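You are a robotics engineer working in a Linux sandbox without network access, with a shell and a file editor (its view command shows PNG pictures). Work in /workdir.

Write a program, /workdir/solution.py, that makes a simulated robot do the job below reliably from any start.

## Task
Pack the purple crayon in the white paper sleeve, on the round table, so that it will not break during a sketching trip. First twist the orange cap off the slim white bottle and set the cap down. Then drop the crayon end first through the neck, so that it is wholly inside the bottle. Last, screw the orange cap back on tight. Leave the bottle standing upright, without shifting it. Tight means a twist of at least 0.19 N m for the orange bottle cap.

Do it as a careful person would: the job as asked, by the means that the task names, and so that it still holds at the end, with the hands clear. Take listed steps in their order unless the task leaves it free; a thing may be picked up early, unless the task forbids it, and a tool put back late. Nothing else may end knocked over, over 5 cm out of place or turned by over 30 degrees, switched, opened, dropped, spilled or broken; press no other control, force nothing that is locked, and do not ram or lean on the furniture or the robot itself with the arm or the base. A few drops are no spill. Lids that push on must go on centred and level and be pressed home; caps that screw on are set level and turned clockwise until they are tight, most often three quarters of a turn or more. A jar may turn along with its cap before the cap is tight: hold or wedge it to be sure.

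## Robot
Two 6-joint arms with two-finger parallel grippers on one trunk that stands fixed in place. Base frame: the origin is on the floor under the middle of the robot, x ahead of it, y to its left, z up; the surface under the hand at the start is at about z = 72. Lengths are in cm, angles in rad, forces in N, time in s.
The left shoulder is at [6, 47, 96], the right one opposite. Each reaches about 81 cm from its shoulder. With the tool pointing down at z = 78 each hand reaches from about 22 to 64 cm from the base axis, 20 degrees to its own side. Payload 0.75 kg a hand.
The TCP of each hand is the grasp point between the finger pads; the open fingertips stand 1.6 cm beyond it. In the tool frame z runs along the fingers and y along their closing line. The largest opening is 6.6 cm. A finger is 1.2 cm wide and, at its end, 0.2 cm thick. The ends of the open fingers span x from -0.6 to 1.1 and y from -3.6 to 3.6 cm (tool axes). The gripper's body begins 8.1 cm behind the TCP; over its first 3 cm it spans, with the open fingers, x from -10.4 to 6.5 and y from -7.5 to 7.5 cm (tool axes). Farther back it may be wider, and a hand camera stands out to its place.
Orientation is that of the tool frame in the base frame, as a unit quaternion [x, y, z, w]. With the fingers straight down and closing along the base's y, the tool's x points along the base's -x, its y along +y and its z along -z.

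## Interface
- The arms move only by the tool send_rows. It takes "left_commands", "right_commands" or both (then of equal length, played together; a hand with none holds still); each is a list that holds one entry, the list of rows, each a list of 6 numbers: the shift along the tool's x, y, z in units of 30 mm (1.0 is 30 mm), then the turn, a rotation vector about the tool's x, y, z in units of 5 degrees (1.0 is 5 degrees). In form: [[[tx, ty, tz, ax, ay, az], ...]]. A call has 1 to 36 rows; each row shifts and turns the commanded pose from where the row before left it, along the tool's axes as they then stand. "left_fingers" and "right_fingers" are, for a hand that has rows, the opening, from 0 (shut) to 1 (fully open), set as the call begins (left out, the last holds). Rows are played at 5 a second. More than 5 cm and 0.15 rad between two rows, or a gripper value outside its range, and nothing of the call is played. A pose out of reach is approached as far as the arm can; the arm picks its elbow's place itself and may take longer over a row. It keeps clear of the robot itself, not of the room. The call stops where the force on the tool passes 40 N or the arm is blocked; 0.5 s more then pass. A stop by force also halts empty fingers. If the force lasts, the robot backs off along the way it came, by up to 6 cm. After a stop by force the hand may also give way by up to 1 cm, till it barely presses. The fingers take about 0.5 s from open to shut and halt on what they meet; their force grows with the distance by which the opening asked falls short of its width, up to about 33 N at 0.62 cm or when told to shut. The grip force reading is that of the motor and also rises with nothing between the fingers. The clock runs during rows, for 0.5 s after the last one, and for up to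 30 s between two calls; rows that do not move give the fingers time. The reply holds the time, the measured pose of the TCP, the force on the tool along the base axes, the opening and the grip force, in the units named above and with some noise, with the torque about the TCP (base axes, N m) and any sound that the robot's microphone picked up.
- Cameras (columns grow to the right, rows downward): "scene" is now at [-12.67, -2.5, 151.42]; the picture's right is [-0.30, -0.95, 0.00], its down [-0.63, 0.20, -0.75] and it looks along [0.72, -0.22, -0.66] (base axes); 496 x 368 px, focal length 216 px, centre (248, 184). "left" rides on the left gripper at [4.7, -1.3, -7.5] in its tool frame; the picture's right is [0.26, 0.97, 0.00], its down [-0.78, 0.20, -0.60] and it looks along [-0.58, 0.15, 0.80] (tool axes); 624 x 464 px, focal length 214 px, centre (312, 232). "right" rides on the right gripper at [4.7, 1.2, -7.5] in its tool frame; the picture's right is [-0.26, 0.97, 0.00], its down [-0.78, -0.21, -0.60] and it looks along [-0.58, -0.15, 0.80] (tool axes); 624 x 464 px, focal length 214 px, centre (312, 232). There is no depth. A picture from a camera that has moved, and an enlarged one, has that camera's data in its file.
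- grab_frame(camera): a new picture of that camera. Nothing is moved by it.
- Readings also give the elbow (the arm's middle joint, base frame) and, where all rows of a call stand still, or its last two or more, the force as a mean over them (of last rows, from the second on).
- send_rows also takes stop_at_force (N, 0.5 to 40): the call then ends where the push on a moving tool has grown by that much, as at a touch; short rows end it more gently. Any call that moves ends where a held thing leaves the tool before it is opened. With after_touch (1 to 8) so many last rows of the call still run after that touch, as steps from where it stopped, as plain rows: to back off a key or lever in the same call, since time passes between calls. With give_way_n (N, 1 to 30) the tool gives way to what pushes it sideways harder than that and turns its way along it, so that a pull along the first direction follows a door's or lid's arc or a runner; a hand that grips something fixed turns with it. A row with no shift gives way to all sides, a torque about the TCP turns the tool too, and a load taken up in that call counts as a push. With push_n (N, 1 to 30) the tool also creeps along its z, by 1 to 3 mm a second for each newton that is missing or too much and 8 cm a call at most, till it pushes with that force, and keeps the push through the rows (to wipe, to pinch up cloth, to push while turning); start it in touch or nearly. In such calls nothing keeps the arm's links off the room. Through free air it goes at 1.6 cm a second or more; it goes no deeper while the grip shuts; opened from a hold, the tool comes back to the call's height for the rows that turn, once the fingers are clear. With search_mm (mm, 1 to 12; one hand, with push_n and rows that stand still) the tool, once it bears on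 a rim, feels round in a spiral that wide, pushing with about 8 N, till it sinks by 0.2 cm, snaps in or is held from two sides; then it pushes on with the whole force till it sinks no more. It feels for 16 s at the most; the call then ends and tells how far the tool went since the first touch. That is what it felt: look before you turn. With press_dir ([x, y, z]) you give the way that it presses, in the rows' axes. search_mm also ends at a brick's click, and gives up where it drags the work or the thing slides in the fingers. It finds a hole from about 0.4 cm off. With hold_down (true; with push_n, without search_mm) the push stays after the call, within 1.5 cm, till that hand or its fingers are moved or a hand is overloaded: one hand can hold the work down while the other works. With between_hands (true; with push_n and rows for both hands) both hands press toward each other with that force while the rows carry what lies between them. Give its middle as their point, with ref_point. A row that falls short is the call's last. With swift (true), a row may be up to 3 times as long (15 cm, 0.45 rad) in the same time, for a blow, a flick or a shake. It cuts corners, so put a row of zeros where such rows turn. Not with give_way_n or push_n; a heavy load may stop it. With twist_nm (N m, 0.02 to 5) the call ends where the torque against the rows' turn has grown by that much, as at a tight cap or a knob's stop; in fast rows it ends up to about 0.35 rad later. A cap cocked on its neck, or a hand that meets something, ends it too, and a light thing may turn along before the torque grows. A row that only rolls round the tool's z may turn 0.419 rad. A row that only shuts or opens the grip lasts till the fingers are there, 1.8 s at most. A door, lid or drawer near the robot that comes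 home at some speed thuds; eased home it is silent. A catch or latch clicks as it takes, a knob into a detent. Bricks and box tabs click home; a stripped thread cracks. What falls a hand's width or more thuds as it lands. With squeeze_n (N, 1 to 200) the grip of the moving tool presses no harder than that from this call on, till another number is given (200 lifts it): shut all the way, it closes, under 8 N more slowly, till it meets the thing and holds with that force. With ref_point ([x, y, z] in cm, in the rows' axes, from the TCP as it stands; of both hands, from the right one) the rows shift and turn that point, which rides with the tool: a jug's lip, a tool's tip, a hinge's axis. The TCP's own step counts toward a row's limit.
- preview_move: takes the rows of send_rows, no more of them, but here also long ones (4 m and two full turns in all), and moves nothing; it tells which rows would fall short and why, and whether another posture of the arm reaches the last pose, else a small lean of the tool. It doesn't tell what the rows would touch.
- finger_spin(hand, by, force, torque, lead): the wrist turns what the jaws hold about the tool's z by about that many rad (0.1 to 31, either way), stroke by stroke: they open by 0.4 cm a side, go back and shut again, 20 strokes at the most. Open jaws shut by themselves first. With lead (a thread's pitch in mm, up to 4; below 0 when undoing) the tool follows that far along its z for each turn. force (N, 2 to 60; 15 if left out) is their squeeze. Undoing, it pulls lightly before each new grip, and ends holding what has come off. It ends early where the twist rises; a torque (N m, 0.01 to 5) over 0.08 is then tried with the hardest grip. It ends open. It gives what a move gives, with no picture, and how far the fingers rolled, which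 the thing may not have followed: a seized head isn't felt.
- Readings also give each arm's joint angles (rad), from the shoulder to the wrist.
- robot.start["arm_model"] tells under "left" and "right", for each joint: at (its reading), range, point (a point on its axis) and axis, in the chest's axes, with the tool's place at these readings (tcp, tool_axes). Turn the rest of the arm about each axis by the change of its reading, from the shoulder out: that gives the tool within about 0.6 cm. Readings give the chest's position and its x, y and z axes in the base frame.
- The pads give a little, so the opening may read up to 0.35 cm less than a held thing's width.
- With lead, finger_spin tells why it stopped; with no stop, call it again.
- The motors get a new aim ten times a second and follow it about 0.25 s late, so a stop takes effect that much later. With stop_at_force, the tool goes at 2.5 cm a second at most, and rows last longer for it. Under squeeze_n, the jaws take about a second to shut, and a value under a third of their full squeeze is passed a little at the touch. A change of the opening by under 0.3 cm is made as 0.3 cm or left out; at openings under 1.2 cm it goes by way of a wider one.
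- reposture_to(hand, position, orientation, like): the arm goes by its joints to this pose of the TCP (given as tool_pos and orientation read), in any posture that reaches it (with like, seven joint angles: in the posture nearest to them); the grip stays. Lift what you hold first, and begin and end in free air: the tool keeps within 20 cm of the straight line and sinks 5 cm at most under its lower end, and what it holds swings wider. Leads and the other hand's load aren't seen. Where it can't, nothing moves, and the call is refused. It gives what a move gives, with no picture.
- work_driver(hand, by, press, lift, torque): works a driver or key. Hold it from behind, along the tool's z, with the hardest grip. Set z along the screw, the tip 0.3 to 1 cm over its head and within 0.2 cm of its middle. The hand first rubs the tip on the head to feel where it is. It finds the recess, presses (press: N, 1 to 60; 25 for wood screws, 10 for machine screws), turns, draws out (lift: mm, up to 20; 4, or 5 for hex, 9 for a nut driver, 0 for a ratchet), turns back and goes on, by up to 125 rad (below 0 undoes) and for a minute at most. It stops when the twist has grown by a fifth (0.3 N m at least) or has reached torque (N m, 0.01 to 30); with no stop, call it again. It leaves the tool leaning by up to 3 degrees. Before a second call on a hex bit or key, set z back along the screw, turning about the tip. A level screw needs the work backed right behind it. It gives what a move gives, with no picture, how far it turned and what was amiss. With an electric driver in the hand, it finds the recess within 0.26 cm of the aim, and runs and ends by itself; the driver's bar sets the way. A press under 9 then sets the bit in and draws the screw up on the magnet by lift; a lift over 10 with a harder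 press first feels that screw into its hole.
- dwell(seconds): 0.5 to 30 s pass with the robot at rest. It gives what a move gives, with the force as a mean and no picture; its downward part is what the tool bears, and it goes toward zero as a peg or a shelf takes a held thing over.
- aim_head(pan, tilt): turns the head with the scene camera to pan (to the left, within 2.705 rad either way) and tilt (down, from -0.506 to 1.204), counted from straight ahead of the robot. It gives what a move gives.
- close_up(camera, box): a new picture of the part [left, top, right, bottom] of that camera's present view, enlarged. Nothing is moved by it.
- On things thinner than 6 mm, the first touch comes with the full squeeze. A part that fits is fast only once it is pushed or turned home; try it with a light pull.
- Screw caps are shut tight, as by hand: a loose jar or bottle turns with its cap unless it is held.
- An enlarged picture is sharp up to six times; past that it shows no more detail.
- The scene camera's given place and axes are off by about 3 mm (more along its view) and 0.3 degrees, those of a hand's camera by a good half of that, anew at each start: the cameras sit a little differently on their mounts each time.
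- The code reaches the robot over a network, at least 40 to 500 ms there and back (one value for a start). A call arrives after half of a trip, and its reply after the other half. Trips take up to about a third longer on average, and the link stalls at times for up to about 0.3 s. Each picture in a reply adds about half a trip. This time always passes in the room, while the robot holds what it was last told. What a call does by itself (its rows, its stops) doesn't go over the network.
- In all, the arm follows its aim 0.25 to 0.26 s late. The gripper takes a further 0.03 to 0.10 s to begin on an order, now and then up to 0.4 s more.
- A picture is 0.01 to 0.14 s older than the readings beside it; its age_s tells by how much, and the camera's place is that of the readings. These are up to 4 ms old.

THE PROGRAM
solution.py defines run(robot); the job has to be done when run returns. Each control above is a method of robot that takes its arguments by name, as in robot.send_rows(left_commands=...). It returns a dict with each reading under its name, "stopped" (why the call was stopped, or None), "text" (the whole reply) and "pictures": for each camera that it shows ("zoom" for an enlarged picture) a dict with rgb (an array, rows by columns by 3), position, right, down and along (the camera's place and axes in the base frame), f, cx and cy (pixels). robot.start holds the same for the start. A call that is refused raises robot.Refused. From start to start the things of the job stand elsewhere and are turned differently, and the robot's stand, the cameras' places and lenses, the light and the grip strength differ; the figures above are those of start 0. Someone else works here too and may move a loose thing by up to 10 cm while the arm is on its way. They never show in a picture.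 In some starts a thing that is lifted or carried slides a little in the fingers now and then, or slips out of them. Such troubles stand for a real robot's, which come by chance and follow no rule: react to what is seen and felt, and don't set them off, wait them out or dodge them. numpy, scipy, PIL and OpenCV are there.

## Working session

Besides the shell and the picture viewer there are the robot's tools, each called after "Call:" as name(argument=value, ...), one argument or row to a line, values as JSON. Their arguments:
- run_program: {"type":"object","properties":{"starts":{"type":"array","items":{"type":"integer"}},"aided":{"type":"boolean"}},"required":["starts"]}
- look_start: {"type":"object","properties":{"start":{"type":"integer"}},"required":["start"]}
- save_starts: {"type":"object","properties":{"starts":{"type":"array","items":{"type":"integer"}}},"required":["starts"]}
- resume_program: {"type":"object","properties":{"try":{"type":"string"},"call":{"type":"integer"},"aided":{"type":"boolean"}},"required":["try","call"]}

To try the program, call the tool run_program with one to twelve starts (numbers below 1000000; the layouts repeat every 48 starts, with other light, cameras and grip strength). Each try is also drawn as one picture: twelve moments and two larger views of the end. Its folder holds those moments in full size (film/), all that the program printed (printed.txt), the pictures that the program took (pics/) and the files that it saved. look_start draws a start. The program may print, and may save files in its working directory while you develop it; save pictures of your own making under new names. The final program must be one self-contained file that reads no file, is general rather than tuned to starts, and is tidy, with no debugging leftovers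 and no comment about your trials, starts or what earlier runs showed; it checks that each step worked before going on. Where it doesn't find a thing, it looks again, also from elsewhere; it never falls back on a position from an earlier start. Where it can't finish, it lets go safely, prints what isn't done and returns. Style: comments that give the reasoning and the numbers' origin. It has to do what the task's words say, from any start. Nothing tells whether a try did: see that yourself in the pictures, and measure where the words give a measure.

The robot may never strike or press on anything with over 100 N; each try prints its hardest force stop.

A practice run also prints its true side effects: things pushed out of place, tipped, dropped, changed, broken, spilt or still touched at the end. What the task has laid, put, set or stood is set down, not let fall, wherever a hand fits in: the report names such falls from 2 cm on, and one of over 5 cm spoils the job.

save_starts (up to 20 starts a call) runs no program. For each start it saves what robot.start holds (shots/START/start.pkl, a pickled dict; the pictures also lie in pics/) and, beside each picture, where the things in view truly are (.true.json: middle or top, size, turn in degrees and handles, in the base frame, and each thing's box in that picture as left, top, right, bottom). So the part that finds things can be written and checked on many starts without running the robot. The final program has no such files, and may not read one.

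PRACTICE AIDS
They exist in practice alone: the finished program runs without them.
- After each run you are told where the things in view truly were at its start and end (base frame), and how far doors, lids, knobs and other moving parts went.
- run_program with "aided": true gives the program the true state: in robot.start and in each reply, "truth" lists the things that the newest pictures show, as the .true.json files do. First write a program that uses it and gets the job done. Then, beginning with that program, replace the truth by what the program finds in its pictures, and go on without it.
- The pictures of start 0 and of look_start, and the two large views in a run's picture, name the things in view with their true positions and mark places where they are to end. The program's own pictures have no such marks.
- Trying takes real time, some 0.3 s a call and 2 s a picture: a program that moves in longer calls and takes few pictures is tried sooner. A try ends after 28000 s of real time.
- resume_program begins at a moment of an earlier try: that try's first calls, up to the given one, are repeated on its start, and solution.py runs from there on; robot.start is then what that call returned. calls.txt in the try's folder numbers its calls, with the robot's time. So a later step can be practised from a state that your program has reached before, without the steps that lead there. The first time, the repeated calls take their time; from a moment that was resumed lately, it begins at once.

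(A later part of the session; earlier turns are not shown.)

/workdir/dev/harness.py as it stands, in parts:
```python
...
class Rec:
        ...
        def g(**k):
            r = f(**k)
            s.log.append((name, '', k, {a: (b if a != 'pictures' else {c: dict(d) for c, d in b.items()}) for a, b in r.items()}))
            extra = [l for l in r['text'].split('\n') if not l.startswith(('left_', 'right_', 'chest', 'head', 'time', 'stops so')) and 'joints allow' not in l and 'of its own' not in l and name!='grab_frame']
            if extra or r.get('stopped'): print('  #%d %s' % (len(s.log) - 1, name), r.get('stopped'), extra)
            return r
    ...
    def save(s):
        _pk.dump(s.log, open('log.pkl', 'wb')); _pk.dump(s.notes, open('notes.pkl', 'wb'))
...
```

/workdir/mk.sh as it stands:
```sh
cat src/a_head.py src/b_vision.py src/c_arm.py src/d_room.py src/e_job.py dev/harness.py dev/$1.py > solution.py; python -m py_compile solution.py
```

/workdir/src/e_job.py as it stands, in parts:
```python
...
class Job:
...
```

```bash
cd /workdir && sed -n 1,360p src/e_job.py
```

```text
Grasp = namedtuple("Grasp", "cost arm place axes hull gap tilt end skew")

STROKE = 2.8
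PITCH = 0.3
CAP_GRIP = 1.9
ON_CAP = CAP_SEAT + CAP_GRIP
HOLD_HEIGHT, HOLD_PITCH = 9.3, 8
OPEN_SPOT = np.array([39.0, 0.0, TABLE])


def spread(points, foot):
    """The least distance from these points to the bottle that stands there."""
    return np.hypot(np.maximum(norm(points[:, :2] - foot[:2], axis=1) - 1.55, 0),
                    np.maximum(points[:, 2] - TABLE - 16, 0)).min()


def off_trunk(points):
    """The least distance from these points to the robot's own platform, which ends at x = 18, z = 82."""
    return norm(np.maximum(points[:, ::2] - [18, 82], 0), axis=1).min()


def span(arm, places):
    return norm(places[..., :2] - arm.shoulder[:2], axis=-1)


class Job:
    def __init__(self, robot):
        self.link = Link(robot)
        self.scene = Scene(self.link)
        self.arms = [Arm(self.link, "left"), Arm(self.link, "right")]
        self.shape = CAPPED
        self.foot = self.home = None
        self.touched = False
        self.crayon = self.cap = self.spot = None
        self.packed = False
        self.tried = []

    # --- getting about

    def other(self, arm):
        return self.arms[arm is self.arms[0]]

    def clearances(self, arm, place, axes):
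        """The hand's distances from the table, the bottle, the other hand, the platform and other things.

        4 cm is ample. The last two are overdrawn already, and so get a head start.
        """
        points, other = arm.hull(place, axes), self.other(arm)
        return np.array([points[:, 2].min() - TABLE, 5 if self.foot is None else spread(points, self.foot),
                         cdist(points[::2], other.hull(*other.pose)[::2]).min() - 1,
                         off_trunk(points) + 3, self.scene.gap(points) + 1.5])

    def travel(self, arm, goal):
        """Swing to these joints, by way of raised and drawn-in poses where the hand would pass too near."""
        def raised(q, lift):
            place, axes = arm.forward(q)
            higher = arm.nearest(place + lift * (UP - 0.6 * arm.outward(place)), axes, q, 0.05)
            return [higher] if lift and place[2] < TABLE + 30 and higher is not None else []

        def room(stops):
            """The least share of the needed clearances that this way keeps."""
            return min(np.min(self.clearances(arm, *arm.forward(q)) / needed)
                       for a, b in zip(stops, stops[1:]) for q in np.linspace(a, b, 25))

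        start = arm.joints
        ways = [[start, *raised(start, first), *raised(goal, last), goal]
                for first, last in sorted(product((0, 6, 12, 18), repeat=2), key=sum)]
        needed = np.clip(0.8 * np.minimum(*[self.clearances(arm, *arm.forward(q)) for q in (start, goal)]), 0.01, 4)
        stops = next((way for way in ways if room(way) >= 1), None) or max(ways, key=room)
        if room(stops) < 0.37:
            raise Trouble(f"the {arm.hand} arm has no free way")
        print('  travel', arm.hand, goal.round(2), 'stops', len(stops), round(room(stops), 1), needed.round(1))  # dbg
        for q in stops[1:]:
            arm.swing(q)

    def go(self, arm, place, axes, like=None):
        q = arm.nearest(place, axes, arm.joints if like is None else like)
        if q is None:
            raise Trouble(f"the {arm.hand} arm cannot reach {np.round(place, 1)}")
        self.travel(arm, q)

    def park(self, arm):
        """Put down what the hand has, back away from it and go out of the head camera's sight."""
        if arm.rest and arm.read("grip_width") > 0.3:
            if arm.load and spread(arm.hull(*arm.pose), self.foot) < 2:
                arm.line(arm.pose[0] + 5 * UP, step=0.7, free=False)
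            self.set_down(arm)
        arm.rest, arm.load = None, []
        if arm.read("grip_width") < OPEN - 0.3:
            arm.open()
        place, axes = arm.pose
        if place[2] < TABLE + 20:
            back = UP if axes[2, 2] < -0.7 else -axes[:, 2]
            ways = [place + way for way in (8 * back, 4 * back + 6 * UP, 8 * UP, -4 * axes[:, 2]) if arm.path(place + way)]
            if ways:
                arm.line(ways[0])
        side = np.array([24, np.sign(arm.shoulder[1]) * 38, 104])
        if norm(place - side) > 6:
            self.go(arm, side, arm.pitched(side, 90), HOME)

    def clear(self):
        upper, lower = sorted(self.arms, key=lambda arm: arm.pose[1][2, 2])   # the steeper hand is the upper one
        try:
            self.park(upper)
        finally:
            self.park(lower)

    def set_down(self, arm):
        place, axes = arm.rest
        if arm.pose[0][2] > place[2] + 5:
            self.go(arm, place + 5 * UP, axes)
        arm.line(place + UP, axes)
        arm.lower(place, axes)
        arm.line(arm.pose[0], free=False)
        arm.rest = None
        arm.open()

    # --- finding things

    def find_bottle(self):
        """Find the bottle anew, with the cap or without; tell how far it is from where it was."""
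        seen = None
        if self.foot is not None:
            view = self.scene.zoom([self.foot + 6 * UP])
            for shape in (CAPPED, UNCAPPED):
                seen = locate(view, shape, self.foot, 11 if shape is CAPPED else 3)
                if seen:
                    break
        if not seen:
            shape = self.shape
            seen = self.scene.find(shape, self.foot)
        if not seen:
            raise Trouble("the bottle is not to be seen standing on the table")
        moved = np.zeros(3) if self.foot is None else seen.base - self.foot
        if self.home is None:
            self.home = seen.base
        elif not self.touched and norm(moved) > 1:
            self.home = self.home + moved   # someone else has put it there, so there it belongs
        self.shape, self.foot, self.touched = shape, seen.base, False
        return norm(moved)

    def viewpoint(self, arm, target, back, side, height, roll, leeway=40):
        """Joints that aim the hand's camera at the target from that place, or by the leeway farther back."""
        out = arm.outward(target)
        for back in np.arange(back, back + leeway, 1.5):
            eye = target - back * out + side * np.cross(UP, out) + height * UP
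            axes = frame(target - eye, -out - UP) @ about_z(roll) @ about_y(0.3)
            place = eye - axes @ arm.lens[0]
            q = arm.nearest(place, axes, HOME, 0.1)
            if q is not None and arm.chain.slack(place, axes) > 3.5 and self.clearances(arm, place, axes).min() > 4:
                return q
        return None

    def sight(self, arm):
        """Let the arm learn from a look at the bottle."""
        new = len(arm.sightings) < 2
        view = arm.look(rings(self.foot, UP, [(0, 1.5), (16, 1.5)], 8), 0.16 if new else 0.08)
        seen = fit(view, *snap(view, self.foot, UP, self.shape, 0.16 if new else 0.1, hidden=arm.hides),
                   self.shape, hidden=arm.hides)
        miss = None  # dbg
        if seen and seen.share.min() > 0.4 and seen.share.mean() > 0.6:
            miss = arm.learn(view, seen, self.foot)
        print('  sight', arm.hand, seen and ((seen.base + 10 * seen.axis - self.foot - 10 * UP).round(2), np.degrees(seen.axis[:2]).round(1), seen.share.round(2)), miss and round(miss, 1), np.degrees(arm.errors[:6]).round(1), arm.errors[6:9].round(2))  # dbg

    def calibrate(self, arm):
        """Look at the bottle from several sides till the arm's joint zeros are known."""
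        for _ in range(3):
            if len(arm.sightings) >= 4:
                return
            for view in [(10, 0, 23, 0), (12, 10, 22, 0), (6, 0, 22, 1.5), (6, 0, 22, -1.5), (12, -10, 22, 0),
                         (20, 0, 15, 0)]:
                q = self.viewpoint(arm, self.foot + 8 * UP, *view)
                if q is not None:
                    self.travel(arm, q)
                    self.sight(arm)
            self.park(arm)
            if self.find_bottle() > 0.4:
                arm.sightings, arm.errors = [], np.zeros(12)
        if len(arm.sightings) < 4:
            raise Trouble(f"the {arm.hand} camera does not make out the bottle")

    def find(self, parts, last, name):
        """Find a thing on the table with the head's camera, else from above with those of the hands."""
        seen = self.scene.find(parts, last)
        behind = self.foot + 7 * unit((self.foot - self.scene.whole.eye) * [1, 1, 0])
        for arm, roll in product(sorted(self.arms, key=lambda arm: span(arm, behind)), (1.5, -1.5)):
            if seen:
                return seen
            self.calibrate(arm)
            q = self.viewpoint(arm, behind, 5, 0, 35, roll)
            if q is not None:
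                self.travel(arm, q)
                seen = locate(arm.look([behind], 0.5), parts, behind, 25, hidden=arm.hides)
                self.park(arm)
        if not seen:
            raise Trouble(f"the {name} is not to be seen")
        return seen

    # --- the bottle

    def hold(self, arm, pitch):
        """Take the bottle's body from the side."""
        self.calibrate(arm)
        for _ in range(3):
            place = self.foot + HOLD_HEIGHT * UP
            axes = arm.pitched(place, pitch)
            self.go(arm, place - 9 * axes[:, 2], axes, 0 * HOME)
            if self.find_bottle() < 0.8:
                break
        else:
            raise Trouble("the bottle does not stay in its place")
        arm.settle(place - 4 * axes[:, 2], axes, 0.3, 2)
        arm.line(place, axes, 1.0)
        arm.grip(30, 3.0)
        self.touched = True
        arm.nudge(-0.4 * UP)
        state(arm, 'hold'); tr(self.link, 1)  # dbg

    def carry(self, goal):
        """Move the bottle just clear of the table."""
        arm = min(self.arms, key=lambda arm: max(span(arm, self.foot), span(arm, goal)))

        def bent(pitch):
            """How far the wrist keeps from straight, where it could not steer, and from its stop."""
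            ends = [arm.nearest(p, arm.pitched(p, pitch), 0 * HOME, 0.15) for foot in (self.foot, goal)
                    for p in (foot + HOLD_HEIGHT * UP, foot + (HOLD_HEIGHT + 3) * UP - 8 * arm.outward(foot))]
            return min(-1 if q is None else min(-q[4], 0.6) for q in ends)

        pitch = max((25, 15, 35, 5, 45), key=bent)
        self.hold(arm, pitch)
        arm.rest = place, axes = arm.pose
        way = goal - self.foot
        for _ in range(3):
            arm.line(place + 1.5 * UP, step=0.7, free=False)
            place, axes = place + way, bend(arm.outward(place), arm.outward(place + way)) @ axes
            arm.line(place + 1.5 * UP, axes, 1.0, free=False)
            arm.check_grip(3.0)
            arm.rest, self.foot = (place, axes), goal
            arm.lower(place, axes)
            seen = self.scene.find_near(self.shape, goal, 3)
            state(arm, 'carried'); tr(self.link)  # dbg
            if not seen or norm(seen.base - goal) < (0.3 if goal is self.home else 1.0):
                break
            (place, axes), way = arm.pose, goal - seen.base
        arm.line(arm.pose[0], free=False)
        arm.rest = None
        self.park(arm)
        self.find_bottle()

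    def grasps(self, tilts=(30, 22, 14, 6), leans=(0, 5, -5, 10, -10), offsets=(1, 0, 2), skews=(0,)):
        """The ways in which a hand can take the crayon, the best first."""
        found, middle = [], self.crayon.base + self.crayon.axis * CRAYON_LENGTH / 2
        for arm, end, tilt, lean, offset, skew in product(self.arms, (1, -1), tilts, leans, offsets, skews):
            lead, a = about_z(np.radians(skew)) @ (end * self.crayon.axis), np.radians(tilt)
            axes = turn(lead * np.radians(lean)) @ frame(lead * np.sin(a) - UP * np.cos(a), lead)
            place = (middle - offset * end * self.crayon.axis
                     - (TIP + 0.6 * np.tan(a) - CRAYON_RADIUS / np.cos(a)) * axes[:, 2])
            low = arm.nearest(place, axes, HOME, 0.1)
            high = None if low is None else arm.nearest(place + 8 * UP, axes, low, 0.07)
            if high is not None and min(abs(low[4]), abs(high[4])) > 0.3 and np.abs(high - low).max() < 0.9 \
                    and arm.chain.slack(place - UP, axes) > 0.7:
                points = arm.hull(place, axes)
                gap = self.scene.gap(points)
                cost = (abs(lean) / 5 + abs(tilt - 24) / 16 + abs(offset - 1) / 2 + abs(skew) / 15 + (end < 0) / 3
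                        + max(3.5 - gap, 0) ** 2 + 0.6 * self.tried.count((arm, end)))
                if off_trunk(points) > 2:
                    found.append(Grasp(cost, arm, place, axes, points, gap, tilt, end, skew))
        return sorted(found, key=lambda grasp: grasp.cost)

    def draw_in(self):
        """Move a crayon that lies too far out or too near something, by a grip too askew to pack it with."""
        inward = 8 * unit((OPEN_SPOT - self.crayon.base - self.crayon.axis * CRAYON_LENGTH / 2) * [1, 1, 0])
        for grasp, veer in product(self.grasps((36,), (0, 9, -9, 18, -18), (2, 3), (0, 20, -20, 40, -40)), (0, 0.8, -0.8)):
            arm, way = grasp.arm, about_z(veer) @ inward
            points = np.vstack([grasp.hull, grasp.hull + way])
            if (min(spread(points, self.foot), self.scene.gap(points), off_trunk(points)) > 2.2
                    and all(arm.postures(grasp.place + way + height * UP, grasp.axes, 0.07) for height in (-1, 5))
                    and (self.cap is None or norm(grasp.place + way - self.cap) > 11)):
                print('draw in', arm.hand, grasp.cost, grasp.skew, grasp.gap, way)  # dbg
                self.calibrate(arm)
                self.pick_crayon(grasp)
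                arm.rest = arm.rest[0] + way, grasp.axes
                self.park(arm)
                tr(self.link, 1)  # dbg
                return True
        return False

    def roles(self, foot):
        """The nearer hand turns the cap, the other holds the bottle."""
        return sorted(self.arms, key=lambda arm: span(arm, foot))

    def workable(self, foot, grasps, spare):
        """Whether both hands reach a bottle there and one can get at the crayon, with that much (cm) to spare."""
        turner, holder = self.roles(foot)
        top = foot + (ON_CAP + 2.6) * UP
        side = foot + HOLD_HEIGHT * UP + (0.3 + spare) * holder.outward(foot)
        return (turner.chain.slack(top, turner.pitched(top, 90)) > 1.5 + spare
                and holder.postures(side, holder.pitched(side, HOLD_PITCH))
                and (self.cap is None or norm(foot - self.cap) > 8 + 4 * spare
                     and spread(np.linspace(self.foot, foot, 20), self.cap) > min(3, spread(self.foot[None], self.cap) - 0.1))
                and (self.packed or any(spread(grasp.hull, foot) > 2.2 + spare for grasp in grasps)))

    def prepare(self):
        """Clear the hands, find the things and see that the bottle stands where it can be worked on."""
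        self.clear()
        self.find_bottle()
        for _ in range(6):
            known, self.cap = [rings(self.foot, UP, [(0, 1.5), (16, 1.5)], 8)], self.cap if self.shape is UNCAPPED else None
            if self.shape is UNCAPPED:
                self.cap = self.find(LOOSE_CAP, self.cap, "cap").base
                known.append(rings(self.cap, UP, CAP, 8))
            if not self.packed:
                self.crayon = self.find(CRAYON, self.crayon and self.crayon.base, "crayon")
                known.append(rings(self.crayon.base, self.crayon.axis, np.vstack([BUTT, POINT]), 8))
            self.scene.survey(known)
            grasps = [] if self.packed else self.grasps()
            roomy = [grasp for grasp in grasps if grasp.gap > 2]
            if not self.packed and not roomy and self.draw_in():
                continue
            grasps = roomy or grasps
            if not self.workable(self.foot, grasps, 0):
                places = around(self.foot, 25, 1.0)
                far = norm(places - self.foot, axis=1)
                free = self.scene.room_at(places) > np.minimum(4, far - 3.5)
                goal = next((p for p in places[free][np.argsort(far[free])] if self.workable(p, grasps, 1.5)), None)
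                if goal is None:
                    break
                self.carry(goal)
            elif all(len(arm.sightings) >= 4 for arm in self.arms):
                return grasps
            for arm in self.roles(self.foot):
                self.calibrate(arm)
        raise Trouble("the bottle is not where both hands reach it")

    # --- the cap

    def grip_cap(self, arm, roll):
        """Take the cap on the held bottle from above, with the wrist's axis on that of the bottle."""
        base = self.foot
        place = base + (ON_CAP + 5.5) * UP - 2.5 * arm.outward(base)
        self.go(arm, place, arm.over(place, UP, roll), HOME)
        for height, reach, within in ((ON_CAP + 1, 1.0, 0.4), (ON_CAP, 0.4, 0.15)):
            view = arm.look(rings(base, UP, [(0, 1.5), (16, 1.5)], 8))
            seen = fit(view, base, UP, CAPPED, reach, (0.7, 0.7, 0.015), arm.hides)
            print('  see', seen and ((seen.base - base).round(2), np.degrees(seen.axis[:2]).round(1), seen.share.round(2)))  # dbg
            if not seen or seen.share[0] < 0.4:
                raise Trouble(f"the {arm.hand} camera does not find the cap on the bottle")
            axis = seen.axis
            base = seen.base + ON_CAP * (axis - UP)
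            place = seen.base + height * axis
            arm.settle(place, arm.over(place, axis, roll), within)
        arm.grip(30, 3.1)
        state(arm, 'cap'); tr(self.link)  # dbg
        return axis

    def beside(self, points, holder=None):
        """How far these points are from the bottle, and from that hand once it holds the bottle."""
        if holder is None:
```

```bash
cd /workdir && sed -n 360,700p src/e_job.py; cat dev/harness.py dev/full.py dev/rim.py; cat dev/sum.sh dev/brief.sh
```

```text
        if holder is None:
            return spread(points, self.foot)
        held = self.foot + HOLD_HEIGHT * UP
        return min(spread(points, self.foot), cdist(points, holder.hull(held, holder.pitched(held, HOLD_PITCH))).min() - 1)

    def cap_spot(self, turner, holder):
        """A pose in which the turner sets the cap on bare cloth, toward the table's middle."""
        places = around(self.foot, 24, 1.5)
        cost = 0.15 * norm(places - self.scene.centre, axis=1) + 0.1 * norm(places - self.foot, axis=1)
        cost -= np.minimum(self.scene.room_at(places), 7) + 10 * (span(turner, places) < 54)
        if not self.packed:
            middle = self.crayon.base + self.crayon.axis * CRAYON_LENGTH / 2
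            cost -= 0.5 * np.minimum(norm(places - middle, axis=1), 18)
        for place in places[np.argsort(cost)] + CAP_GRIP * UP:
            if 30 < span(turner, place) < 54 and norm(place - self.foot) > 12:
                axes = turner.over(place, UP, -STROKE)
                points = turner.hull(place, axes)
                if self.beside(points, holder) > 5 and min(self.scene.gap(points), off_trunk(points)) > 3:
                    self.cap = self.spot = place - CAP_GRIP * UP
                    return place, axes
        raise Trouble("there is no bare place for the cap")

    def regrip(self, arm, roll):
        """Let go of the cap, turn the wrist to this angle and take the cap again."""
        arm.open(4.5)
        arm.roll(roll - arm.joints[5], 0.4)
        arm.grip(30, 3.1)

    def uncap(self):
        self.prepare()
        if self.shape is UNCAPPED:
            return
        turner, holder = self.roles(self.foot)
        spot = self.cap_spot(turner, holder)
        self.hold(holder, HOLD_PITCH)
        axis = self.grip_cap(turner, STROKE)
        turner.nudge(-axis)
        for _ in range(3):
            turner.roll(-0.2, 0.07)
        turner.nudge(axis)
        state(turner, 'broke'); tr(self.link, 1)  # dbg
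        turner.roll(0.6 - 2 * STROKE, 0.25, rise=0.8 * PITCH)
        self.regrip(turner, 0)
        turner.roll(-STROKE, 0.25, rise=0.4 * PITCH)
        state(turner, 'undone'); tr(self.link, 1)  # dbg
        place, axes = turner.pose
        turner.line(place + 1.2 * axis, axes, 0.4, free=False)
        state(turner, 'lifted'); state(holder); tr(self.link, 1)  # dbg
        turner.rest, turner.load = spot, [np.array([0, 0, CAP_GRIP])]
        turner.line(place + 2.6 * axis, axes, 0.7, free=False)
        turner.line(place + 6 * axis - 3 * turner.outward(place), axes, free=False)
        turner.check_grip(3.1)
        self.set_down(turner)
        self.clear()
        self.find_bottle()
        tr(self.link)  # dbg
        if self.shape is not UNCAPPED:
            raise Trouble("the cap is still on the bottle")

    def pick_cap(self, arm, roll):
        base = self.cap
        self.go(arm, base + 8 * UP, arm.over(base + 8 * UP, UP, roll), HOME)
        for height in (3.0, CAP_GRIP):
            seen = locate(arm.look([base], 0.35), LOOSE_CAP, base, 3, 0.4, arm.hides)
            if not seen or norm(seen.base - self.cap) > 2:
                raise Trouble("the cap is not where it was")
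            base = seen.base
            arm.settle(base + height * UP, arm.over(base + height * UP, UP, roll), 0.15 if height < 3 else 0.4)
        arm.grip(30, 3.1)
        state(arm, 'cap picked'); tr(self.link, 1)  # dbg
        arm.rest = place, axes = arm.pose
        arm.load = [axes.T @ (base - place)]
        arm.line(place + 6 * UP, free=False)

    def fetch_cap(self, turner, holder):
        """Hold the bottle and pick up the cap; where it has come to lie badly for that, move it first."""
        def hull(roll):
            places = self.cap + np.outer([CAP_GRIP, CAP_GRIP + 6], UP)
            return np.vstack([turner.hull(place, turner.over(place, UP, roll)) for place in places])

        if self.spot is None or norm(self.cap - self.spot) > 2.5 or self.beside(hull(-STROKE), holder) < 2.5:
            self.pick_cap(turner, max(np.linspace(-STROKE, STROKE, 15), key=lambda roll:
                                      min(self.beside(hull(roll)), self.scene.gap(hull(roll)), off_trunk(hull(roll)))))
            turner.rest = self.cap_spot(turner, holder)
            self.park(turner)
        self.hold(holder, HOLD_PITCH)
        self.pick_cap(turner, -STROKE)

    def seat_cap(self, arm):
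        """Set the held cap over the neck, with the hand's camera on both."""
        place = self.foot + (RIM + 3.5 + CAP_GRIP) * UP - 2 * arm.outward(self.foot)
        self.go(arm, place, arm.over(place, UP, -STROKE))
        base, axis, misses = self.foot, UP, 0

        def hidden(view, points):
            sight = points[:, None] + np.linspace(0, 1, 120)[:, None] * (view.eye - points)[:, None] - cap.base
            height = sight @ cap.axis
            inside = (np.abs(height - 1.2) < 1.3) & (np.sum(sight ** 2, -1) - height ** 2 < 1.65 ** 2)
            return inside.any(1) | arm.hides(view, points)

        for _ in range(12):
            arm.check_grip(3.1)
            place, axes = arm.pose
            rim = place + axes @ arm.load[0]
            view = arm.look(np.vstack([rings(base, axis, [(0, 1.5)], 8), rings(rim, UP, CAP, 8)]))
            cap = fit(view, rim, -axes[:, 2], LOOSE_CAP, 0.6, (0.3, 0.3, 0.02 + 0.02 * misses), arm.hides)
            body = cap and fit(view, base, axis, UNCAPPED, 0.6, (0.5, 0.2, 0.03), hidden)
            if not body or cap.share[0] < 0.4 or body.share[0] < 0.4:
                raise Trouble("the camera does not show cap and bottle")
            arm.load, (base, axis) = [axes.T @ (cap.base - place)], body[:2]
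            height = (cap.base - base) @ axis
            # after a miss, try a little nearer to the shoulder or farther off, where the camera judges worst
            aim = base + (-0.08, -0.2, 0.08, -0.08)[misses] * arm.outward(base)
            off = cap.base - aim - height * axis
            print('  seat', misses, arm.load[0].round(2), np.degrees((axes.T @ cap.axis)[:2]).round(1), 'off', off.round(2), round(height, 2), base.round(2), np.degrees(axis[:2]).round(1), cap.share.round(2), body.share.round(2)); tr(self.link)  # dbg
            axes = arm.over(base + (RIM + CAP_GRIP) * axis, axis, -STROKE)
            start = aim - axes @ arm.load[0]
            if norm(off) > 0.15 or height > RIM + 1.2:
                arm.settle(start + (RIM + 0.6) * axis, axes, 0.12, 2, 1.0)
                continue
            for height in (RIM - 0.3, RIM - 0.8, CAP_SEAT + 0.2, CAP_SEAT - 0.3):
                if arm.sink(start + height * axis, axes):
                    break
            sunk = (arm.pose[0] - start) @ axis
            state(arm, 'seated %.2f' % sunk); tr(self.link, 1)  # dbg
            if sunk < RIM - 0.9:
                arm.rest, arm.load = None, []
                return self.regrip(arm, -STROKE)   # let go, so that the cap lies level on its thread
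            arm.line(start + (RIM + 0.6) * axis, axes, 0.7, free=False)
            misses += 1
            if misses == 4:
                break
        raise Trouble("the cap does not go over the neck")

    def tighten(self, arm):
        """Turn the cap clockwise; tell after how many rad it was tight, or None if it never was."""
        turned, twists = 0.0, [0.0]
        while twists[-1] < 0.38 and np.sum(np.array(twists) > 0.28) < 5:
            if turned > 12:
                return None
            if arm.joints[5] > STROKE - 0.2:
                self.regrip(arm, -STROKE)
            step = 0.3 if twists[-1] < 0.15 else 0.08
            arm.roll(step, 0.1, rise=-step * PITCH / 2 / np.pi)
            turned += step
            twists.append(arm.read("moment")[2])
            print('   turn %.2f twist %.2f z %.2f' % (turned, twists[-1], arm.pose[0][2]), arm.read('contact_force'))  # dbg
        tr(self.link, 1)  # dbg
        arm.roll(-0.05, 0.1)
        return turned

    def recap(self):
        self.prepare()
        turner, holder = self.roles(self.foot)
        fresh = self.shape is UNCAPPED
        if fresh:
            self.fetch_cap(turner, holder)
            self.seat_cap(turner)
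        else:
            self.hold(holder, HOLD_PITCH)
            self.grip_cap(turner, -STROKE)
        turned = self.tighten(turner)
        if turned is None or fresh and turned < 3.3:
            self.uncap()
            raise Trouble("the cap has not run down its thread")
        self.clear()
        self.find_bottle()
        tr(self.link)  # dbg
        if self.shape is not CAPPED:
            raise Trouble("the cap is not on the bottle")

    def put_back(self):
        self.clear()
        self.find_bottle()
        if norm(self.foot - self.home) > 0.6:
            self.carry(self.home)
        tr(self.link)  # dbg
        if norm(self.foot - self.home) > 0.6:
            raise Trouble("the bottle is not yet in its place")

    # --- the crayon

    def pick_crayon(self, grasp):
        arm, crayon, place, axes = grasp.arm, self.crayon, grasp.place, grasp.axes
        self.tried.append((arm, grasp.end))
        self.go(arm, place + 8 * UP, axes, HOME)
        for height in (3.0, 1.0):
            middle = crayon.base + crayon.axis * CRAYON_LENGTH / 2
            view = arm.look([crayon.base, crayon.base + crayon.axis * CRAYON_LENGTH], 0.15)
            seen = locate(view, CRAYON, middle, 6, 0.4, arm.hides)
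            if not seen or norm(seen.base - crayon.base) > 2 or angle(seen.axis, crayon.axis) > 8:
                raise Trouble("the crayon is not where it was")
            spin = bend(crayon.axis, seen.axis)
            crayon, place, axes = seen, seen.base + spin @ (place - crayon.base), spin @ axes
            if height == 1.0:
                arm.open(2.4 + 2 * np.tan(np.radians(abs(grasp.skew))))
            arm.settle(place + height * UP, axes, 0.3)
        arm.lower(place, axes)
        arm.grip(10, 2 * CRAYON_RADIUS)
        state(arm, 'crayon'); tr(self.link, 1)  # dbg
        arm.rest = place, axes = arm.pose
        arm.load = [axes.T @ (crayon.base + s * crayon.axis - place) * [1, 0, 1] for s in (0, CRAYON_LENGTH)]
        arm.line(place + 8 * UP, step=1.0, free=False)

    def watch(self, watcher, arm):
        """One look at the crayon over the bottle: the view, and the crayon's ends as far as it tells."""
        arm.check_grip(2 * CRAYON_RADIUS)
        place, axes = arm.pose
        ends, mouth = place + arm.load @ axes.T, self.foot + RIM * UP

        def hands(view, points):
            return arm.hides(view, points) | watcher.hides(view, points)

        view = watcher.look([*ends, mouth - 6 * UP], 0.1)
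        bottle = fit(view, self.foot, UP, UNCAPPED, 0.8, (0.3, 0.3, 0.015), hands)
        shift = bottle and mouth - bottle.base - RIM * bottle.axis
        print('  watch', bottle and (shift.round(2), bottle.share.round(2)))  # dbg
        if not bottle or bottle.share.mean() < 0.4 or norm(shift) > 1.5:
            raise Trouble(f"the {watcher.hand} camera does not make out the bottle's mouth")
        view.eye = view.eye + shift   # now the picture shows the mouth where it is taken to be
        seen = locate_held(view, ends, place, lambda view, points: hands(view, points)
                           | (points[:, 2] < mouth[2]) & (norm(view.meet(points, mouth) - mouth, axis=1) > 0.85))
        if seen is None:
            raise Trouble("the crayon is not to be seen over the bottle")
        return view, view.meet(seen, ends[0], (view.eye - mouth) * [1, 1, 0])

    def gauge(self, watcher, arm, stands):
        """Measure the crayon's ends in depth too, by looks from both stands; the watcher is at the first."""
        first, line = self.watch(watcher, arm)
        stands.reverse()
        self.travel(watcher, stands[0])
        second, ends = self.watch(watcher, arm)
        ends = second.meet(ends, first.eye, np.cross(*(line - first.eye)))
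        place, axes = arm.pose
        print('  in hand', np.round(arm.load, 2).tolist(), '->', ((ends - place) @ axes).round(2).tolist(), 'mid', (ends.mean(0) - self.foot - RIM * UP).round(2), 'lean', np.degrees(unit(ends[1] - ends[0])[:2]).round(1), 'cross', round(angle((first.eye - place) * [1, 1, 0], (second.eye - place) * [1, 1, 0]))); tr(self.link, 1)  # dbg
        arm.load = list((ends - place) @ axes)
        return ends

    def stands(self, watcher):
        """Two postures from which the camera sees the mouth, as far round from each other as the arm gets."""
        found = []
        for a in np.radians(np.arange(-45, 46, 7.5)):
            ways = (self.viewpoint(watcher, self.foot + (RIM + 3) * UP, far * np.cos(a), far * np.sin(a), height, 0, 1)
                    for far, height in ((20, 14), (24, 12), (16, 18)))
            found += [q for q in ways if q is not None][:1]
        if len(found) < 4:
            raise Trouble(f"the {watcher.hand} camera has no room to look from two sides")
        return [found[0], found[-1]]

    def upright(self, arm, grasp, yaw, goal):
        """The tool's pose that has the crayon hang straight down with its lower end at the goal."""
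        upper, lower = arm.load[::grasp.end]
        axes = about_z(np.radians(yaw)) @ arm.pitched(goal, grasp.tilt)
        axes = bend(axes @ (lower - upper), -UP) @ axes
        return goal - axes @ lower, axes

    def pack(self):
        self.clear()
        self.find_bottle()
        if not self.scene.find(CRAYON, self.crayon.base) and self.look_in():
            self.packed = True   # it slipped from the fingers, but into the neck
            return
        grasps = [grasp for grasp in self.prepare() if spread(grasp.hull, self.foot) > 2.2]
        grasp = min(grasps, key=lambda grasp: grasp.cost - 0.5 * min(spread(grasp.hull, self.foot), 5))
        arm = grasp.arm
        print('grasp', arm.hand, grasp.cost, grasp.tilt, grasp.end, spread(grasp.hull, self.foot))  # dbg
        self.pick_crayon(grasp)
        mouth, watcher = self.foot + RIM * UP, self.other(arm)

        def steers(yaw):
            poses = [self.upright(arm, grasp, yaw, mouth + height * UP) for height in (4, -3)]
            joints = [arm.nearest(*pose, 0 * HOME, 0.1) for pose in poses]
            return min(-1 if q is None else min(abs(q[4]), 0.35, q[2] - 0.3) for q in joints)

        yaw = max((0, 15, -15, 25, -25), key=steers)
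        self.go(arm, *self.upright(arm, grasp, yaw, mouth + 4 * UP), 0 * HOME)
        stands = self.stands(watcher)
        self.travel(watcher, stands[0])
        self.gauge(watcher, arm, stands)
        for _ in range(6):
            arm.settle(*self.upright(arm, grasp, yaw, mouth + 1.2 * UP))
            lower = self.gauge(watcher, arm, stands)[::grasp.end][1]
            if norm((lower - mouth)[:2]) > 0.25:
                continue
            self.touched = True
            if not arm.sink(*self.upright(arm, grasp, yaw, mouth - 1.5 * UP)):
                lower = self.watch(watcher, arm)[1][::grasp.end][1]
                print('  dipped', (lower - mouth).round(2)); tr(self.link, 1)  # dbg
                if lower[2] < mouth[2] - 0.6 and norm((lower - mouth)[:2]) < 0.8:
                    break
            arm.line(arm.pose[0] + 2.5 * UP, step=0.7, free=False)
        else:
            raise Trouble("the crayon does not go into the neck")
        depth = np.clip((arm.pose[0] - lower)[2] - TIP - 1.2, 1.5, 3)
        arm.line(*self.upright(arm, grasp, yaw, mouth - depth * UP), 0.7, free=False)
        state(arm, 'inserted'); tr(self.link, 1)  # dbg
        arm.rest = None
        arm.open(3)
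        self.packed = True
        self.clear()
        self.find_bottle()
        if not self.look_in() and self.scene.find(CRAYON):
            self.packed = False
            raise Trouble("the crayon has fallen beside the bottle")

    def look_in(self):
        """Look straight down the neck; with the camera on the far side, the arm need not stretch."""
        arm, mouth = self.roles(self.foot)[0], self.foot + RIM * UP
        for roll in (2.6, -2.6, 1.5):
            q = self.viewpoint(arm, mouth, 0, 0, 16, roll, 1)
            if q is not None:
                self.travel(arm, q)
                arm.settle(*arm.forward(q), 0.3, 2)
                view = arm.look([mouth], 0.05)
                self.park(arm)
                return crayon_inside(view, self.foot)
        return False


def attempt(step, tries=5):
    for _ in range(tries):
        try:
            step()
            return True
        except Exception as trouble:
            import traceback; isinstance(trouble, Trouble) or print('CRASH', traceback.format_exc())  # dbg
            print(f"{step.__name__}: {trouble}")
    return False


def run(robot):
    job = Job(robot)
    left = [(job.uncap, "take the cap off"), (job.pack, "drop the crayon in"), (job.recap, "screw the cap on tight")]
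    while left and attempt(left[0][0]):
        print('== done', left[0][1])  # dbg
        left.pop(0)
    if job.home is not None and not attempt(job.put_back):
        left.append((job.put_back, "leave the bottle standing in its place"))
    if not attempt(job.clear):
        left.append((job.clear, "take the hands away"))
    print("Not done: " + "; ".join(name for _, name in left) if left else "The crayon is packed and the cap is tight.")


import pickle as _pk, time as _tm
np.set_printoptions(suppress=True, precision=2, linewidth=200)
class Rec:
    def __init__(s, robot):
        s._r = robot; s.start = robot.start; s.Refused = robot.Refused; s.log = [('start','',{},dict(robot.start))]; s.notes = []
    def __getattr__(s, name):
        f = getattr(s._r, name)
        def g(**k):
            r = f(**k)
            s.log.append((name, '', k, {a: (b if a != 'pictures' else {c: dict(d) for c, d in b.items()}) for a, b in r.items()}))
            extra = [l for l in r['text'].split('\n') if not l.startswith(('left_', 'right_', 'chest', 'head', 'time', 'stops so')) and 'joints allow' not in l and 'of its own' not in l and name!='grab_frame']
            if extra or r.get('stopped'): print('  #%d %s' % (len(s.log) - 1, name), r.get('stopped'), extra)
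            return r
        return g
    def save(s):
        _pk.dump(s.log, open('log.pkl', 'wb')); _pk.dump(s.notes, open('notes.pkl', 'wb'))
def _note(s, *a): s.robot.notes.append((len(s.robot.log) - 1,) + a)
Link.note = _note
def truth(r): return {x['name']: x for x in r['truth']}
def state(arm, tag=''):
    print('#%d' % (len(arm.link.robot.log) - 1), tag, arm.hand, 't', arm.link.now['time_s'], 'pos', arm.pose[0], 'F', arm.read('contact_force'), 'M', arm.read('moment'), 'w', arm.read('grip_width'), arm.read('grip_force'), 'q', arm.read('joint angles'))
def restore(robot, run, n):
    log = _pk.load(open('/workdir/runs/%s/log.pkl' % run, 'rb'))[:n + 1]
    now = robot.start; robot.start = log[0][3]; robot.log = log
    link = Link(robot); arms = {h: Arm(link, h) for h in ('left', 'right')}
    for name, _, k, r in log[1:]:
        link.now.update({a: b for a, b in r.items() if b is not None})
        if name == 'reposture_to': arms[k['hand']].aim = np.array(k['position']), Rotation.from_quat(k['orientation']).as_matrix()
        if name == 'send_rows':
            for h, a in arms.items():
                for row in k.get(h + '_commands', [[]])[0]:
                    p, R = a.aim; a.aim = p + R @ np.array(row[:3]) * 3, R @ turn(np.radians(np.array(row[3:]) * 5))
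    link.now.update({a: b for a, b in now.items() if b is not None})
    return link, arms['left'], arms['right']
def tr(link, fresh=0):
    if 'truth' not in link.now: return
    if fresh: link('grab_frame', camera='scene')
    T = truth(link.now)
    print('   truth', [(k[:6], T[k]['centre'], T[k]['yaw'], T[k]['tilt']) for k in ('empty varnish bottle', 'orange bottle cap', 'crayon') if k in T])
import builtins as _bi
_dbg = open('dbg.txt', 'w') if __name__ != 'builtins' else None
def print(*a, **k):
    _bi.print(*[str(x).replace('array', '').replace('np.float64', '') for x in a], **k, file=_dbg, flush=True)

_run = run
def run(robot):
    robot=Rec(robot)
    try: _run(robot)
    finally: robot.save()

_up = Job.upright; _n = [0]
def _upright(self, arm, grasp, yaw, goal):
    h = goal[2] - self.foot[2] - RIM
    if abs(h - 1.2) < 0.01 and _n[0] < 2: goal = goal + 0  # hover unchanged
    if abs(h + 1.3) < 0.01 and _n[0] < 2:
        off = np.array([[0.0, 1.0, 0], [1.0, 0, 0]])[_n[0]]; _n[0] += 1
        arm.settle(*_up(self, arm, grasp, yaw, goal + off + 2.5 * UP)); goal = goal + off
    return _up(self, arm, grasp, yaw, goal)
Job.upright = _upright
_run = run
def run(robot):
    robot=Rec(robot)
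    try: _run(robot)
    finally: robot.save()
#!/bin/sh
# troubles, sounds, inside scores, seat and tighten summary of runs
for r in runs/$1*; do echo "== $r: $(tail -1 $r/dbg.txt | cut -c1-100)"; grep -E "^[a-z_]+: |CRASH|heard|stopped|inside|seated" $r/dbg.txt | cut -c1-${2:-60}; grep "   turn" $r/dbg.txt | tail -6 | awk '{printf "%s:%s ", $2,$4} END {print ""}'; done
#!/bin/sh
grep -v "locate\|  sight\|travel\|  settle\|   turn\|  lower" runs/$1/dbg.txt | cut -c1-${2:-200}
```

```bash
cd /workdir && cat > dev/drawin.py <<'EOF'

_grasps = Job.grasps; _done = [0]
def _g(self, *a, **k):
    if not a and not _done[0]:
        return []
    if a:
        found = _grasps(self, *a, **k)
        _done[0] = 1
        want = 40 if self.link.now['pictures']['scene']['f'] % 2 > 0 else 20
        return [g for g in found if abs(g.skew) >= 40] or found
    return _grasps(self, *a, **k)
Job.grasps = _g
_run = run
def run(robot):
    robot=Rec(robot)
    try: _run(robot)
    finally: robot.save()
EOF
sh mk.sh drawin && ls runs | tail -5
```

```text
033_start51
033_start54
034_start31
035_start27
035_start29
```

Call:
run_program(
  starts=[75,1],
  aided=true,
)

```text
start 75: the program ran to its end; ended at 362 s after 255 calls; force stops 0; side effects: none; picture: runs/036_start75/film.png
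truly, at the start (base frame, cm): empty varnish bottle middle [49.4, -19.2, 79.5], turned -1.0 degrees; crayon middle [52.5, 5.3, 72.4], turned -77.0 degrees; orange bottle cap middle [49.4, -19.2, 86.6], turned -1.0 degrees; white bottle cap middle [30.0, -40.0, 73.1], turned -135.0 degrees; narrow white paintbrush middle [62.2, 11.1, 79.2], turned -157.0 degrees; black round paintbrush middle [67.0, 8.5, 84.4], turned -153.0 degrees
truly, at the end (base frame, cm): empty varnish bottle middle [49.5, -19.0, 79.5], turned 3.0 degrees; crayon middle [49.4, -18.9, 77.0], turned 2.0 degrees; white bottle cap middle [30.0, -40.0, 73.1], turned -135.0 degrees; orange bottle cap middle [49.5, -19.0, 86.6], turned -151.0 degrees; water tub middle [39.8, -59.0, 78.2], turned -153.0 degrees; paint tube middle [54.6, -48.5, 72.7], turned 130.0 degrees
truly, parts that move: charcoal box tray slides from 0 (shut) to 82 (open) mm: 0 at the start, 0 to 0 on the way, 0 at the end

start 1: the program ran to its end; ended at 330 s after 218 calls; force stops 0; side effects: none; picture: runs/036_start1/film.png
truly, at the start (base frame, cm): empty varnish bottle middle [38.5, -16.3, 79.5], turned 172.0 degrees; crayon middle [53.0, -12.5, 72.4], turned -70.0 degrees; orange bottle cap middle [38.5, -16.3, 86.6], turned 172.0 degrees; white bottle cap middle [33.5, -43.6, 73.1], turned -135.0 degrees; water tub middle [43.3, -62.5, 78.2], turned -153.0 degrees; narrow white paintbrush middle [65.7, 7.6, 79.2], turned -157.0 degrees; paint tube middle [58.1, -52.1, 72.7], turned 130.0 degrees
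truly, at the end (base frame, cm): empty varnish bottle middle [38.3, -16.4, 79.5], turned 162.0 degrees; crayon middle [38.2, -16.2, 77.0], turned -26.0 degrees; orange bottle cap middle [38.3, -16.4, 86.6], turned 18.0 degrees; white bottle cap middle [33.5, -43.6, 73.1], turned -135.0 degrees; water tub middle [43.3, -62.5, 78.2], turned -153.0 degrees
truly, parts that move: charcoal box tray slides from 0 (shut) to 82 (open) mm: 0 at the start, 0 to 0 on the way, 0 at the end
```

```bash
cd /workdir && sh dev/brief.sh 036_start75 220 | head -40; echo; sh dev/brief.sh 036_start1 220 | head -40; sh dev/sum.sh 036 70
```

```text
draw in right 6.55 -40 5.0 [-7.41 -3.01  0.  ]
    sink [0.05 0.14 0.65] [1.8, 2.4, 1.8]
    sink [0.22 0.31 1.06] [2.0, 0.5, 5.0]
#32 crayon right t 42.0 pos [52.75  2.28 73.5 ] F [4.1, 4.2, 1.8] M [-0.25, 0.26, 0.13] w 0.68 24.0 q [0.768, 1.091, 0.0, 1.0, 0.23, 0.398, 2.611]
   truth [('empty ', [49.4, -19.2, 79.5], -1.0, 0), ('crayon', [54.6, 5.4, 72.4], -113.0, 1)]
    sink [0.17 0.26 0.45] [-0.8, -1.7, 2.4]
    sink [0.26 0.38 0.81] [-2.9, -1.5, 4.0]
   truth [('empty ', [49.4, -19.2, 79.5], -1.0, 0), ('orange', [49.4, -19.2, 86.6], -1.0, 0), ('crayon', [47.5, 2.8, 72.4], -114.0, 0)]
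#53 hold right t 74.4 pos [ 49.77 -18.94  81.24] F [-3.6, -2.4, 1.8] M [-0.25, 0.32, 0.09] w 2.81 28.6 q [0.546, 0.583, 0.0, 2.161, 0.059, -0.737, -0.019]
   truth [('empty ', [49.5, -19.3, 79.6], -1.0, 1), ('orange', [49.5, -19.4, 86.7], -1.0, 1), ('crayon', [47.5, 2.8, 72.4], -114.0, 0)]
    sink [0.22 0.07 0.43] [3.1, 0.7, -0.4]
    sink [0.17 0.18 0.74] [-4.3, -3.8, 1.8]
#59 carried right t 83.4 pos [ 47.95 -12.76  81.18] F [-4.3, -3.8, 1.8] M [0.15, -0.28, -0.08] w 2.81 29.3 q [0.66, 0.625, 0.0, 2.079, 0.056, -0.717, -0.021]
   truth [('empty ', [47.7, -13.1, 79.5], 6.0, 1), ('orange', [47.8, -13.2, 86.6], 6.0, 1), ('crayon', [47.5, 2.8, 72.4], -114.0, 0)]
#89 hold left t 123.4 pos [ 48.2  -12.89  81.99] F [-11.9, 17.3, 8.2] M [-0.19, -0.13, -0.02] w 2.75 28.5 q [0.977, 1.157, 0.0, 1.073, -0.045, -0.52, -0.035]
   truth [('empty ', [47.9, -13.2, 80.0], 6.0, 1), ('orange', [47.8, -13.2, 87.1], 6.0, 1), ('crayon', [47.5, 2.8, 72.4], -114.0, 0)]
  see (([-0.11, -0.39,  0.53]), ([0.6, 0.5]), ([0.89, 0.27]))
  see (([ 0.03, -0.19, -0.14]), ([-0.3,  0.4]), ([0.91, 0.59]))
#97 cap right t 133.9 pos [ 48.09 -13.02  87.67] F [1.1, 1.0, -1.2] M [0.17, -0.18, -0.05] w 2.92 28.6 q [0.658, 0.724, 0.0, 1.068, 0.049, 1.347, 2.8]
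   truth [('empty ', [47.9, -13.3, 80.0], 6.0, 0), ('orange', [47.9, -13.3, 87.1], 6.0, 0), ('crayon', [47.5, 2.8, 72.4], -114.0, 0)]
#102 broke right t 140.5 pos [ 47.75 -13.01  87.25] F [-10.6, -6.4, -3.3] M [0.48, -0.49, -0.06] w 2.92 29.3 q [0.661, 0.723, 0.0, 1.084, 0.052, 1.34, 2.208]
   truth [('empty ', [47.5, -13.3, 79.6], 11.0, 0), ('orange', [47.5, -13.3, 86.7], 40.0, 1), ('crayon', [47.5, 2.8, 72.4], -114.0, 0)]
#108 undone right t 155.3 pos [ 47.88 -13.03  87.98] F [-6.6, -4.5, -3.2] M [0.23, -0.24, -0.04] w 2.95 28.6 q [0.66, 0.717, 0.0, 1.07, 0.052, 1.356, -2.798]
   truth [('empty ', [47.7, -13.2, 79.5], 11.0, 1), ('orange', [47.8, -13.2, 87.0], 126.0, 2), ('crayon', [47.5, 2.8, 72.4], -114.0, 0)]
#110 lifted right t 157.4 pos [ 47.82 -13.1   88.83] F [-2.0, -2.8, -3.8] M [0.18, -0.11, 0.0] w 2.95 29.2 q [0.66, 0.71, 0.0, 1.054, 0.051, 1.384, -2.794]
#110  left t 157.4 pos [ 48.13 -12.98  81.51] F [-1.4, 1.5, 1.3] M [0.0, 0.0, 0.0] w 2.68 26.9 q [0.979, 1.169, 0.0, 1.063, -0.044, -0.517, -0.04]
   truth [('empty ', [47.7, -13.2, 79.5], 11.0, 1), ('orange', [47.7, -13.3, 87.8], 125.0, 2), ('crayon', [47.5, 2.8, 72.4], -114.0, 0)]
    sink [0.01 0.04 0.62] [1.0, 0.5, 16.0]
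   truth [('empty ', [47.7, -13.1, 79.5], 11.0, 0), ('orange', [37.2, -26.5, 73.2], 120.0, 0), ('crayon', [47.5, 2.8, 72.4], -114.0, 0)]
== done take the cap off
grasp left 1.6637848235460506 22 1 12.459208925977778
    sink [ 0.24 -0.12  0.57] [-16.4, 14.2, 4.3]
    sink [ 0.36 -0.13  0.83] [-5.6, 6.7, 5.8]
#141 crayon left t 201.0 pos [48.82  4.32 73.83] F [-4.5, 3.7, 3.9] M [-0.18, -0.03, 0.07] w 0.69 10.2 q [0.691, 1.082, 0.0, 0.932, 0.375, 0.979, 1.56]
   truth [('empty ', [47.7, -13.1, 79.5], 11.0, 0), ('crayon', [47.9, 2.7, 72.4], -114.0, 54)]
  watch (([ 0.09,  0.34, -0.02]), ([1.  , 0.94]))
    held [-0.15  0.12  0.  ] [0.89 0.72 0.89]
  watch (([ 0.1 ,  0.02, -0.27]), ([1.  , 0.93]))
    held [ 0.   -0.12  0.  ] [1.   0.24 1.  ]
  in hand [[-3.37, 0.0, 0.06], [5.16, 0.0, 3.51]] -> [[-3.35, 0.07, -0.01], [5.1, 0.11, 3.46]] mid [-0.22 -0.01  9.49] lean [ 0.3 -0.6] cross 37

draw in right 3.9166666666666665 40 5.0 [-5.8   5.51  0.  ]
    sink [0.05 0.12 0.31] [-6.9, -8.9, 2.4]
    sink [0.14 0.24 0.7 ] [-5.3, -4.5, 6.5]
uncap: the right fingers read 1.17 cm on a thing of 0.84 cm
#65 hold left t 93.0 pos [ 37.75 -16.14  81.34] F [-4.7, 8.7, 5.6] M [0.33, 0.23, 0.05] w 2.64 29.5 q [1.087, 1.082, 0.0, 1.248, 0.031, -0.635, 0.002]
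   truth [('empty ', [38.4, -16.2, 79.5], 166.0, 0), ('orange', [38.4, -16.2, 86.6], 166.0, 0), ('crayon', [53.6, -12.1, 72.4], -57.0, 18)]
  see (([-0.17, -0.08,  0.09]), ([0.2, 0.8]), ([0.91, 0.6 ]))
  see (([ 0.08, -0.13, -0.11]), ([-0.7,  0.5]), ([0.8 , 0.53]))
#73 cap right t 104.8 pos [ 37.62 -15.98  87.23] F [2.5, 4.4, -0.1] M [-0.11, -0.03, -0.01] w 2.95 28.7 q [0.792, 0.41, 0.0, 1.649, -0.051, 1.026, 2.798]
   truth [('empty ', [38.5, -16.3, 79.6], 166.0, 1), ('orange', [38.4, -16.2, 86.7], 166.0, 0), ('crayon', [53.6, -12.1, 72.4], -57.0, 18)]
#78 broke right t 112.1 pos [ 37.52 -16.03  87.16] F [-6.4, -5.1, 0.1] M [0.49, -0.3, 0.01] w 2.95 29.1 q [0.792, 0.41, 0.0, 1.655, -0.051, 1.025, 2.208]
   truth [('empty ', [38.3, -16.4, 79.5], 166.0, 1), ('orange', [38.3, -16.3, 86.7], -160.0, 1), ('crayon', [53.6, -12.1, 72.4], -57.0, 18)]
#84 undone right t 127.6 pos [ 37.49 -15.99  87.48] F [0.4, 1.7, 0.1] M [-0.09, -0.11, 0.05] w 2.92 28.0 q [0.794, 0.405, 0.0, 1.649, -0.051, 1.035, -2.803]
   truth [('empty ', [38.3, -16.4, 79.5], 166.0, 0), ('orange', [38.3, -16.4, 87.0], -73.0, 1), ('crayon', [53.6, -12.1, 72.4], -57.0, 18)]
#86 lifted right t 130.3 pos [ 37.39 -16.08  88.5 ] F [-3.8, -6.0, -5.5] M [0.19, -0.3, 0.04] w 2.92 29.1 q [0.794, 0.389, 0.0, 1.637, -0.054, 1.068, -2.801]
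#86  left t 130.3 pos [ 37.66 -16.27  81.29] F [-1.0, 0.5, 0.2] M [0.05, 0.04, 0.05] w 2.63 29.0 q [1.091, 1.086, 0.0, 1.241, 0.03, -0.639, -0.002]
   truth [('empty ', [38.3, -16.4, 79.5], 166.0, 0), ('orange', [38.1, -16.5, 88.0], -73.0, 0), ('crayon', [53.6, -12.1, 72.4], -57.0, 18)]
    sink [-0.04  0.04  0.23] [-2.9, -2.3, 1.7]
    sink [0.13 0.09 0.63] [-1.6, -0.1, 8.0]
   truth [('empty ', [38.4, -16.3, 79.5], 166.0, 0), ('orange', [46.0, -29.7, 73.2], -95.0, 0), ('crayon', [53.6, -12.1, 72.4], -57.0, 18)]
== done take the cap off
grasp right 1.4583333333333333 22 -1 7.6682726377803325
    sink [0.12 0.03 0.7 ] [-5.2, -3.0, 4.5]
#117 crayon right t 177.8 pos [ 53.82 -13.18  73.73] F [-17.4, -8.8, 3.0] M [0.08, -0.3, -0.12] w 0.65 24.6 q [0.496, 1.089, 0.0, 0.913, 0.396, 1.058, 1.321]
   truth [('empty ', [38.4, -16.3, 79.5], 166.0, 0), ('orange', [46.0, -29.7, 73.2], -95.0, 0), ('crayon', [53.8, -12.0, 72.5], -57.0, 25)]
   refused [0.64 0.29 1.71 0.17 0.48 0.7 ] [ 0.78 -0.37  2.5  -0.04 -0.22  0.02]
  watch (([ 0.09, -0.09, -0.  ]), ([1.  , 0.79]))
    held [-0.3  -0.48  0.  ] [0.88 0.92 1.  ]
  watch (([-0.09, -0.03, -0.11]), ([1.  , 0.75]))
    held [-0.15  0.    0.  ] [1.   0.89 0.33]
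  in hand [[5.23, -0.0, 3.73], [-3.31, -0.0, 0.3]] -> [[5.85, -0.38, 3.39], [-2.94, -0.36, -0.06]] mid [-0.17 -0.85  8.36] lean [0.  0.6] cross 72
   truth [('empty ', [38.4, -16.3, 79.5], 166.0, 0), ('orange', [46.0, -29.7, 73.2], -95.0, 0), ('crayon', [38.2, -17.0, 95.6], 106.0, 90)]
  watch (([-0.1 , -0.02, -0.08]), ([0.79, 0.56]))
    held [ 0.    0.12 -0.03] [0.96 0.84 0.8 ]
  watch (([ 0.15, -0.1 ,  0.  ]), ([1.  , 0.78]))
    held [0.   0.12 0.  ] [0.8  0.92 0.89]
  in hand [[5.85, -0.38, 3.39], [-2.94, -0.36, -0.06]] -> [[5.52, -0.29, 3.38], [-2.95, -0.28, 0.04]] mid [0.03 0.11 5.97] lean [ 0.1 -0.1] cross 75
   truth [('empty ', [38.4, -16.3, 79.5], 166.0, 0), ('orange', [46.0, -29.7, 73.2], -95.0, 0), ('crayon', [38.3, -16.2, 93.1], 108.0, 90)]
    sink [-0.11 -0.08 -0.29] [1.0, 3.6, -7.0]
  watch (([ 0.18, -0.08, -0.03]), ([1.  , 0.75]))
== runs/036_start1: The crayon is packed and the cap is tight.
uncap: the right fingers read 1.17 cm on a thing of 0.84 cm
  #141 send_rows None ['heard: thud']
    inside [0.88 0.98 1.   1.   0.79]
#184 seated 13.63 right t 276.0 pos [ 37.63 -15.91  87.43] F [10.3, 9.
3.90:0.10 4.20:0.08 4.50:0.26 4.58:0.22 4.66:0.30 4.74:0.38 
== runs/036_start75: The crayon is packed and the cap is tight.
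  #164 send_rows None ['heard: thud']
    inside [0.96 0.98 0.94 0.88 0.9 ]
#202 seated 13.62 right t 280.7 pos [ 47.93 -12.96  87.46] F [2.1, 2.5
3.90:0.08 4.20:0.09 4.50:0.22 4.58:0.35 4.66:0.36 4.74:0.40 
```

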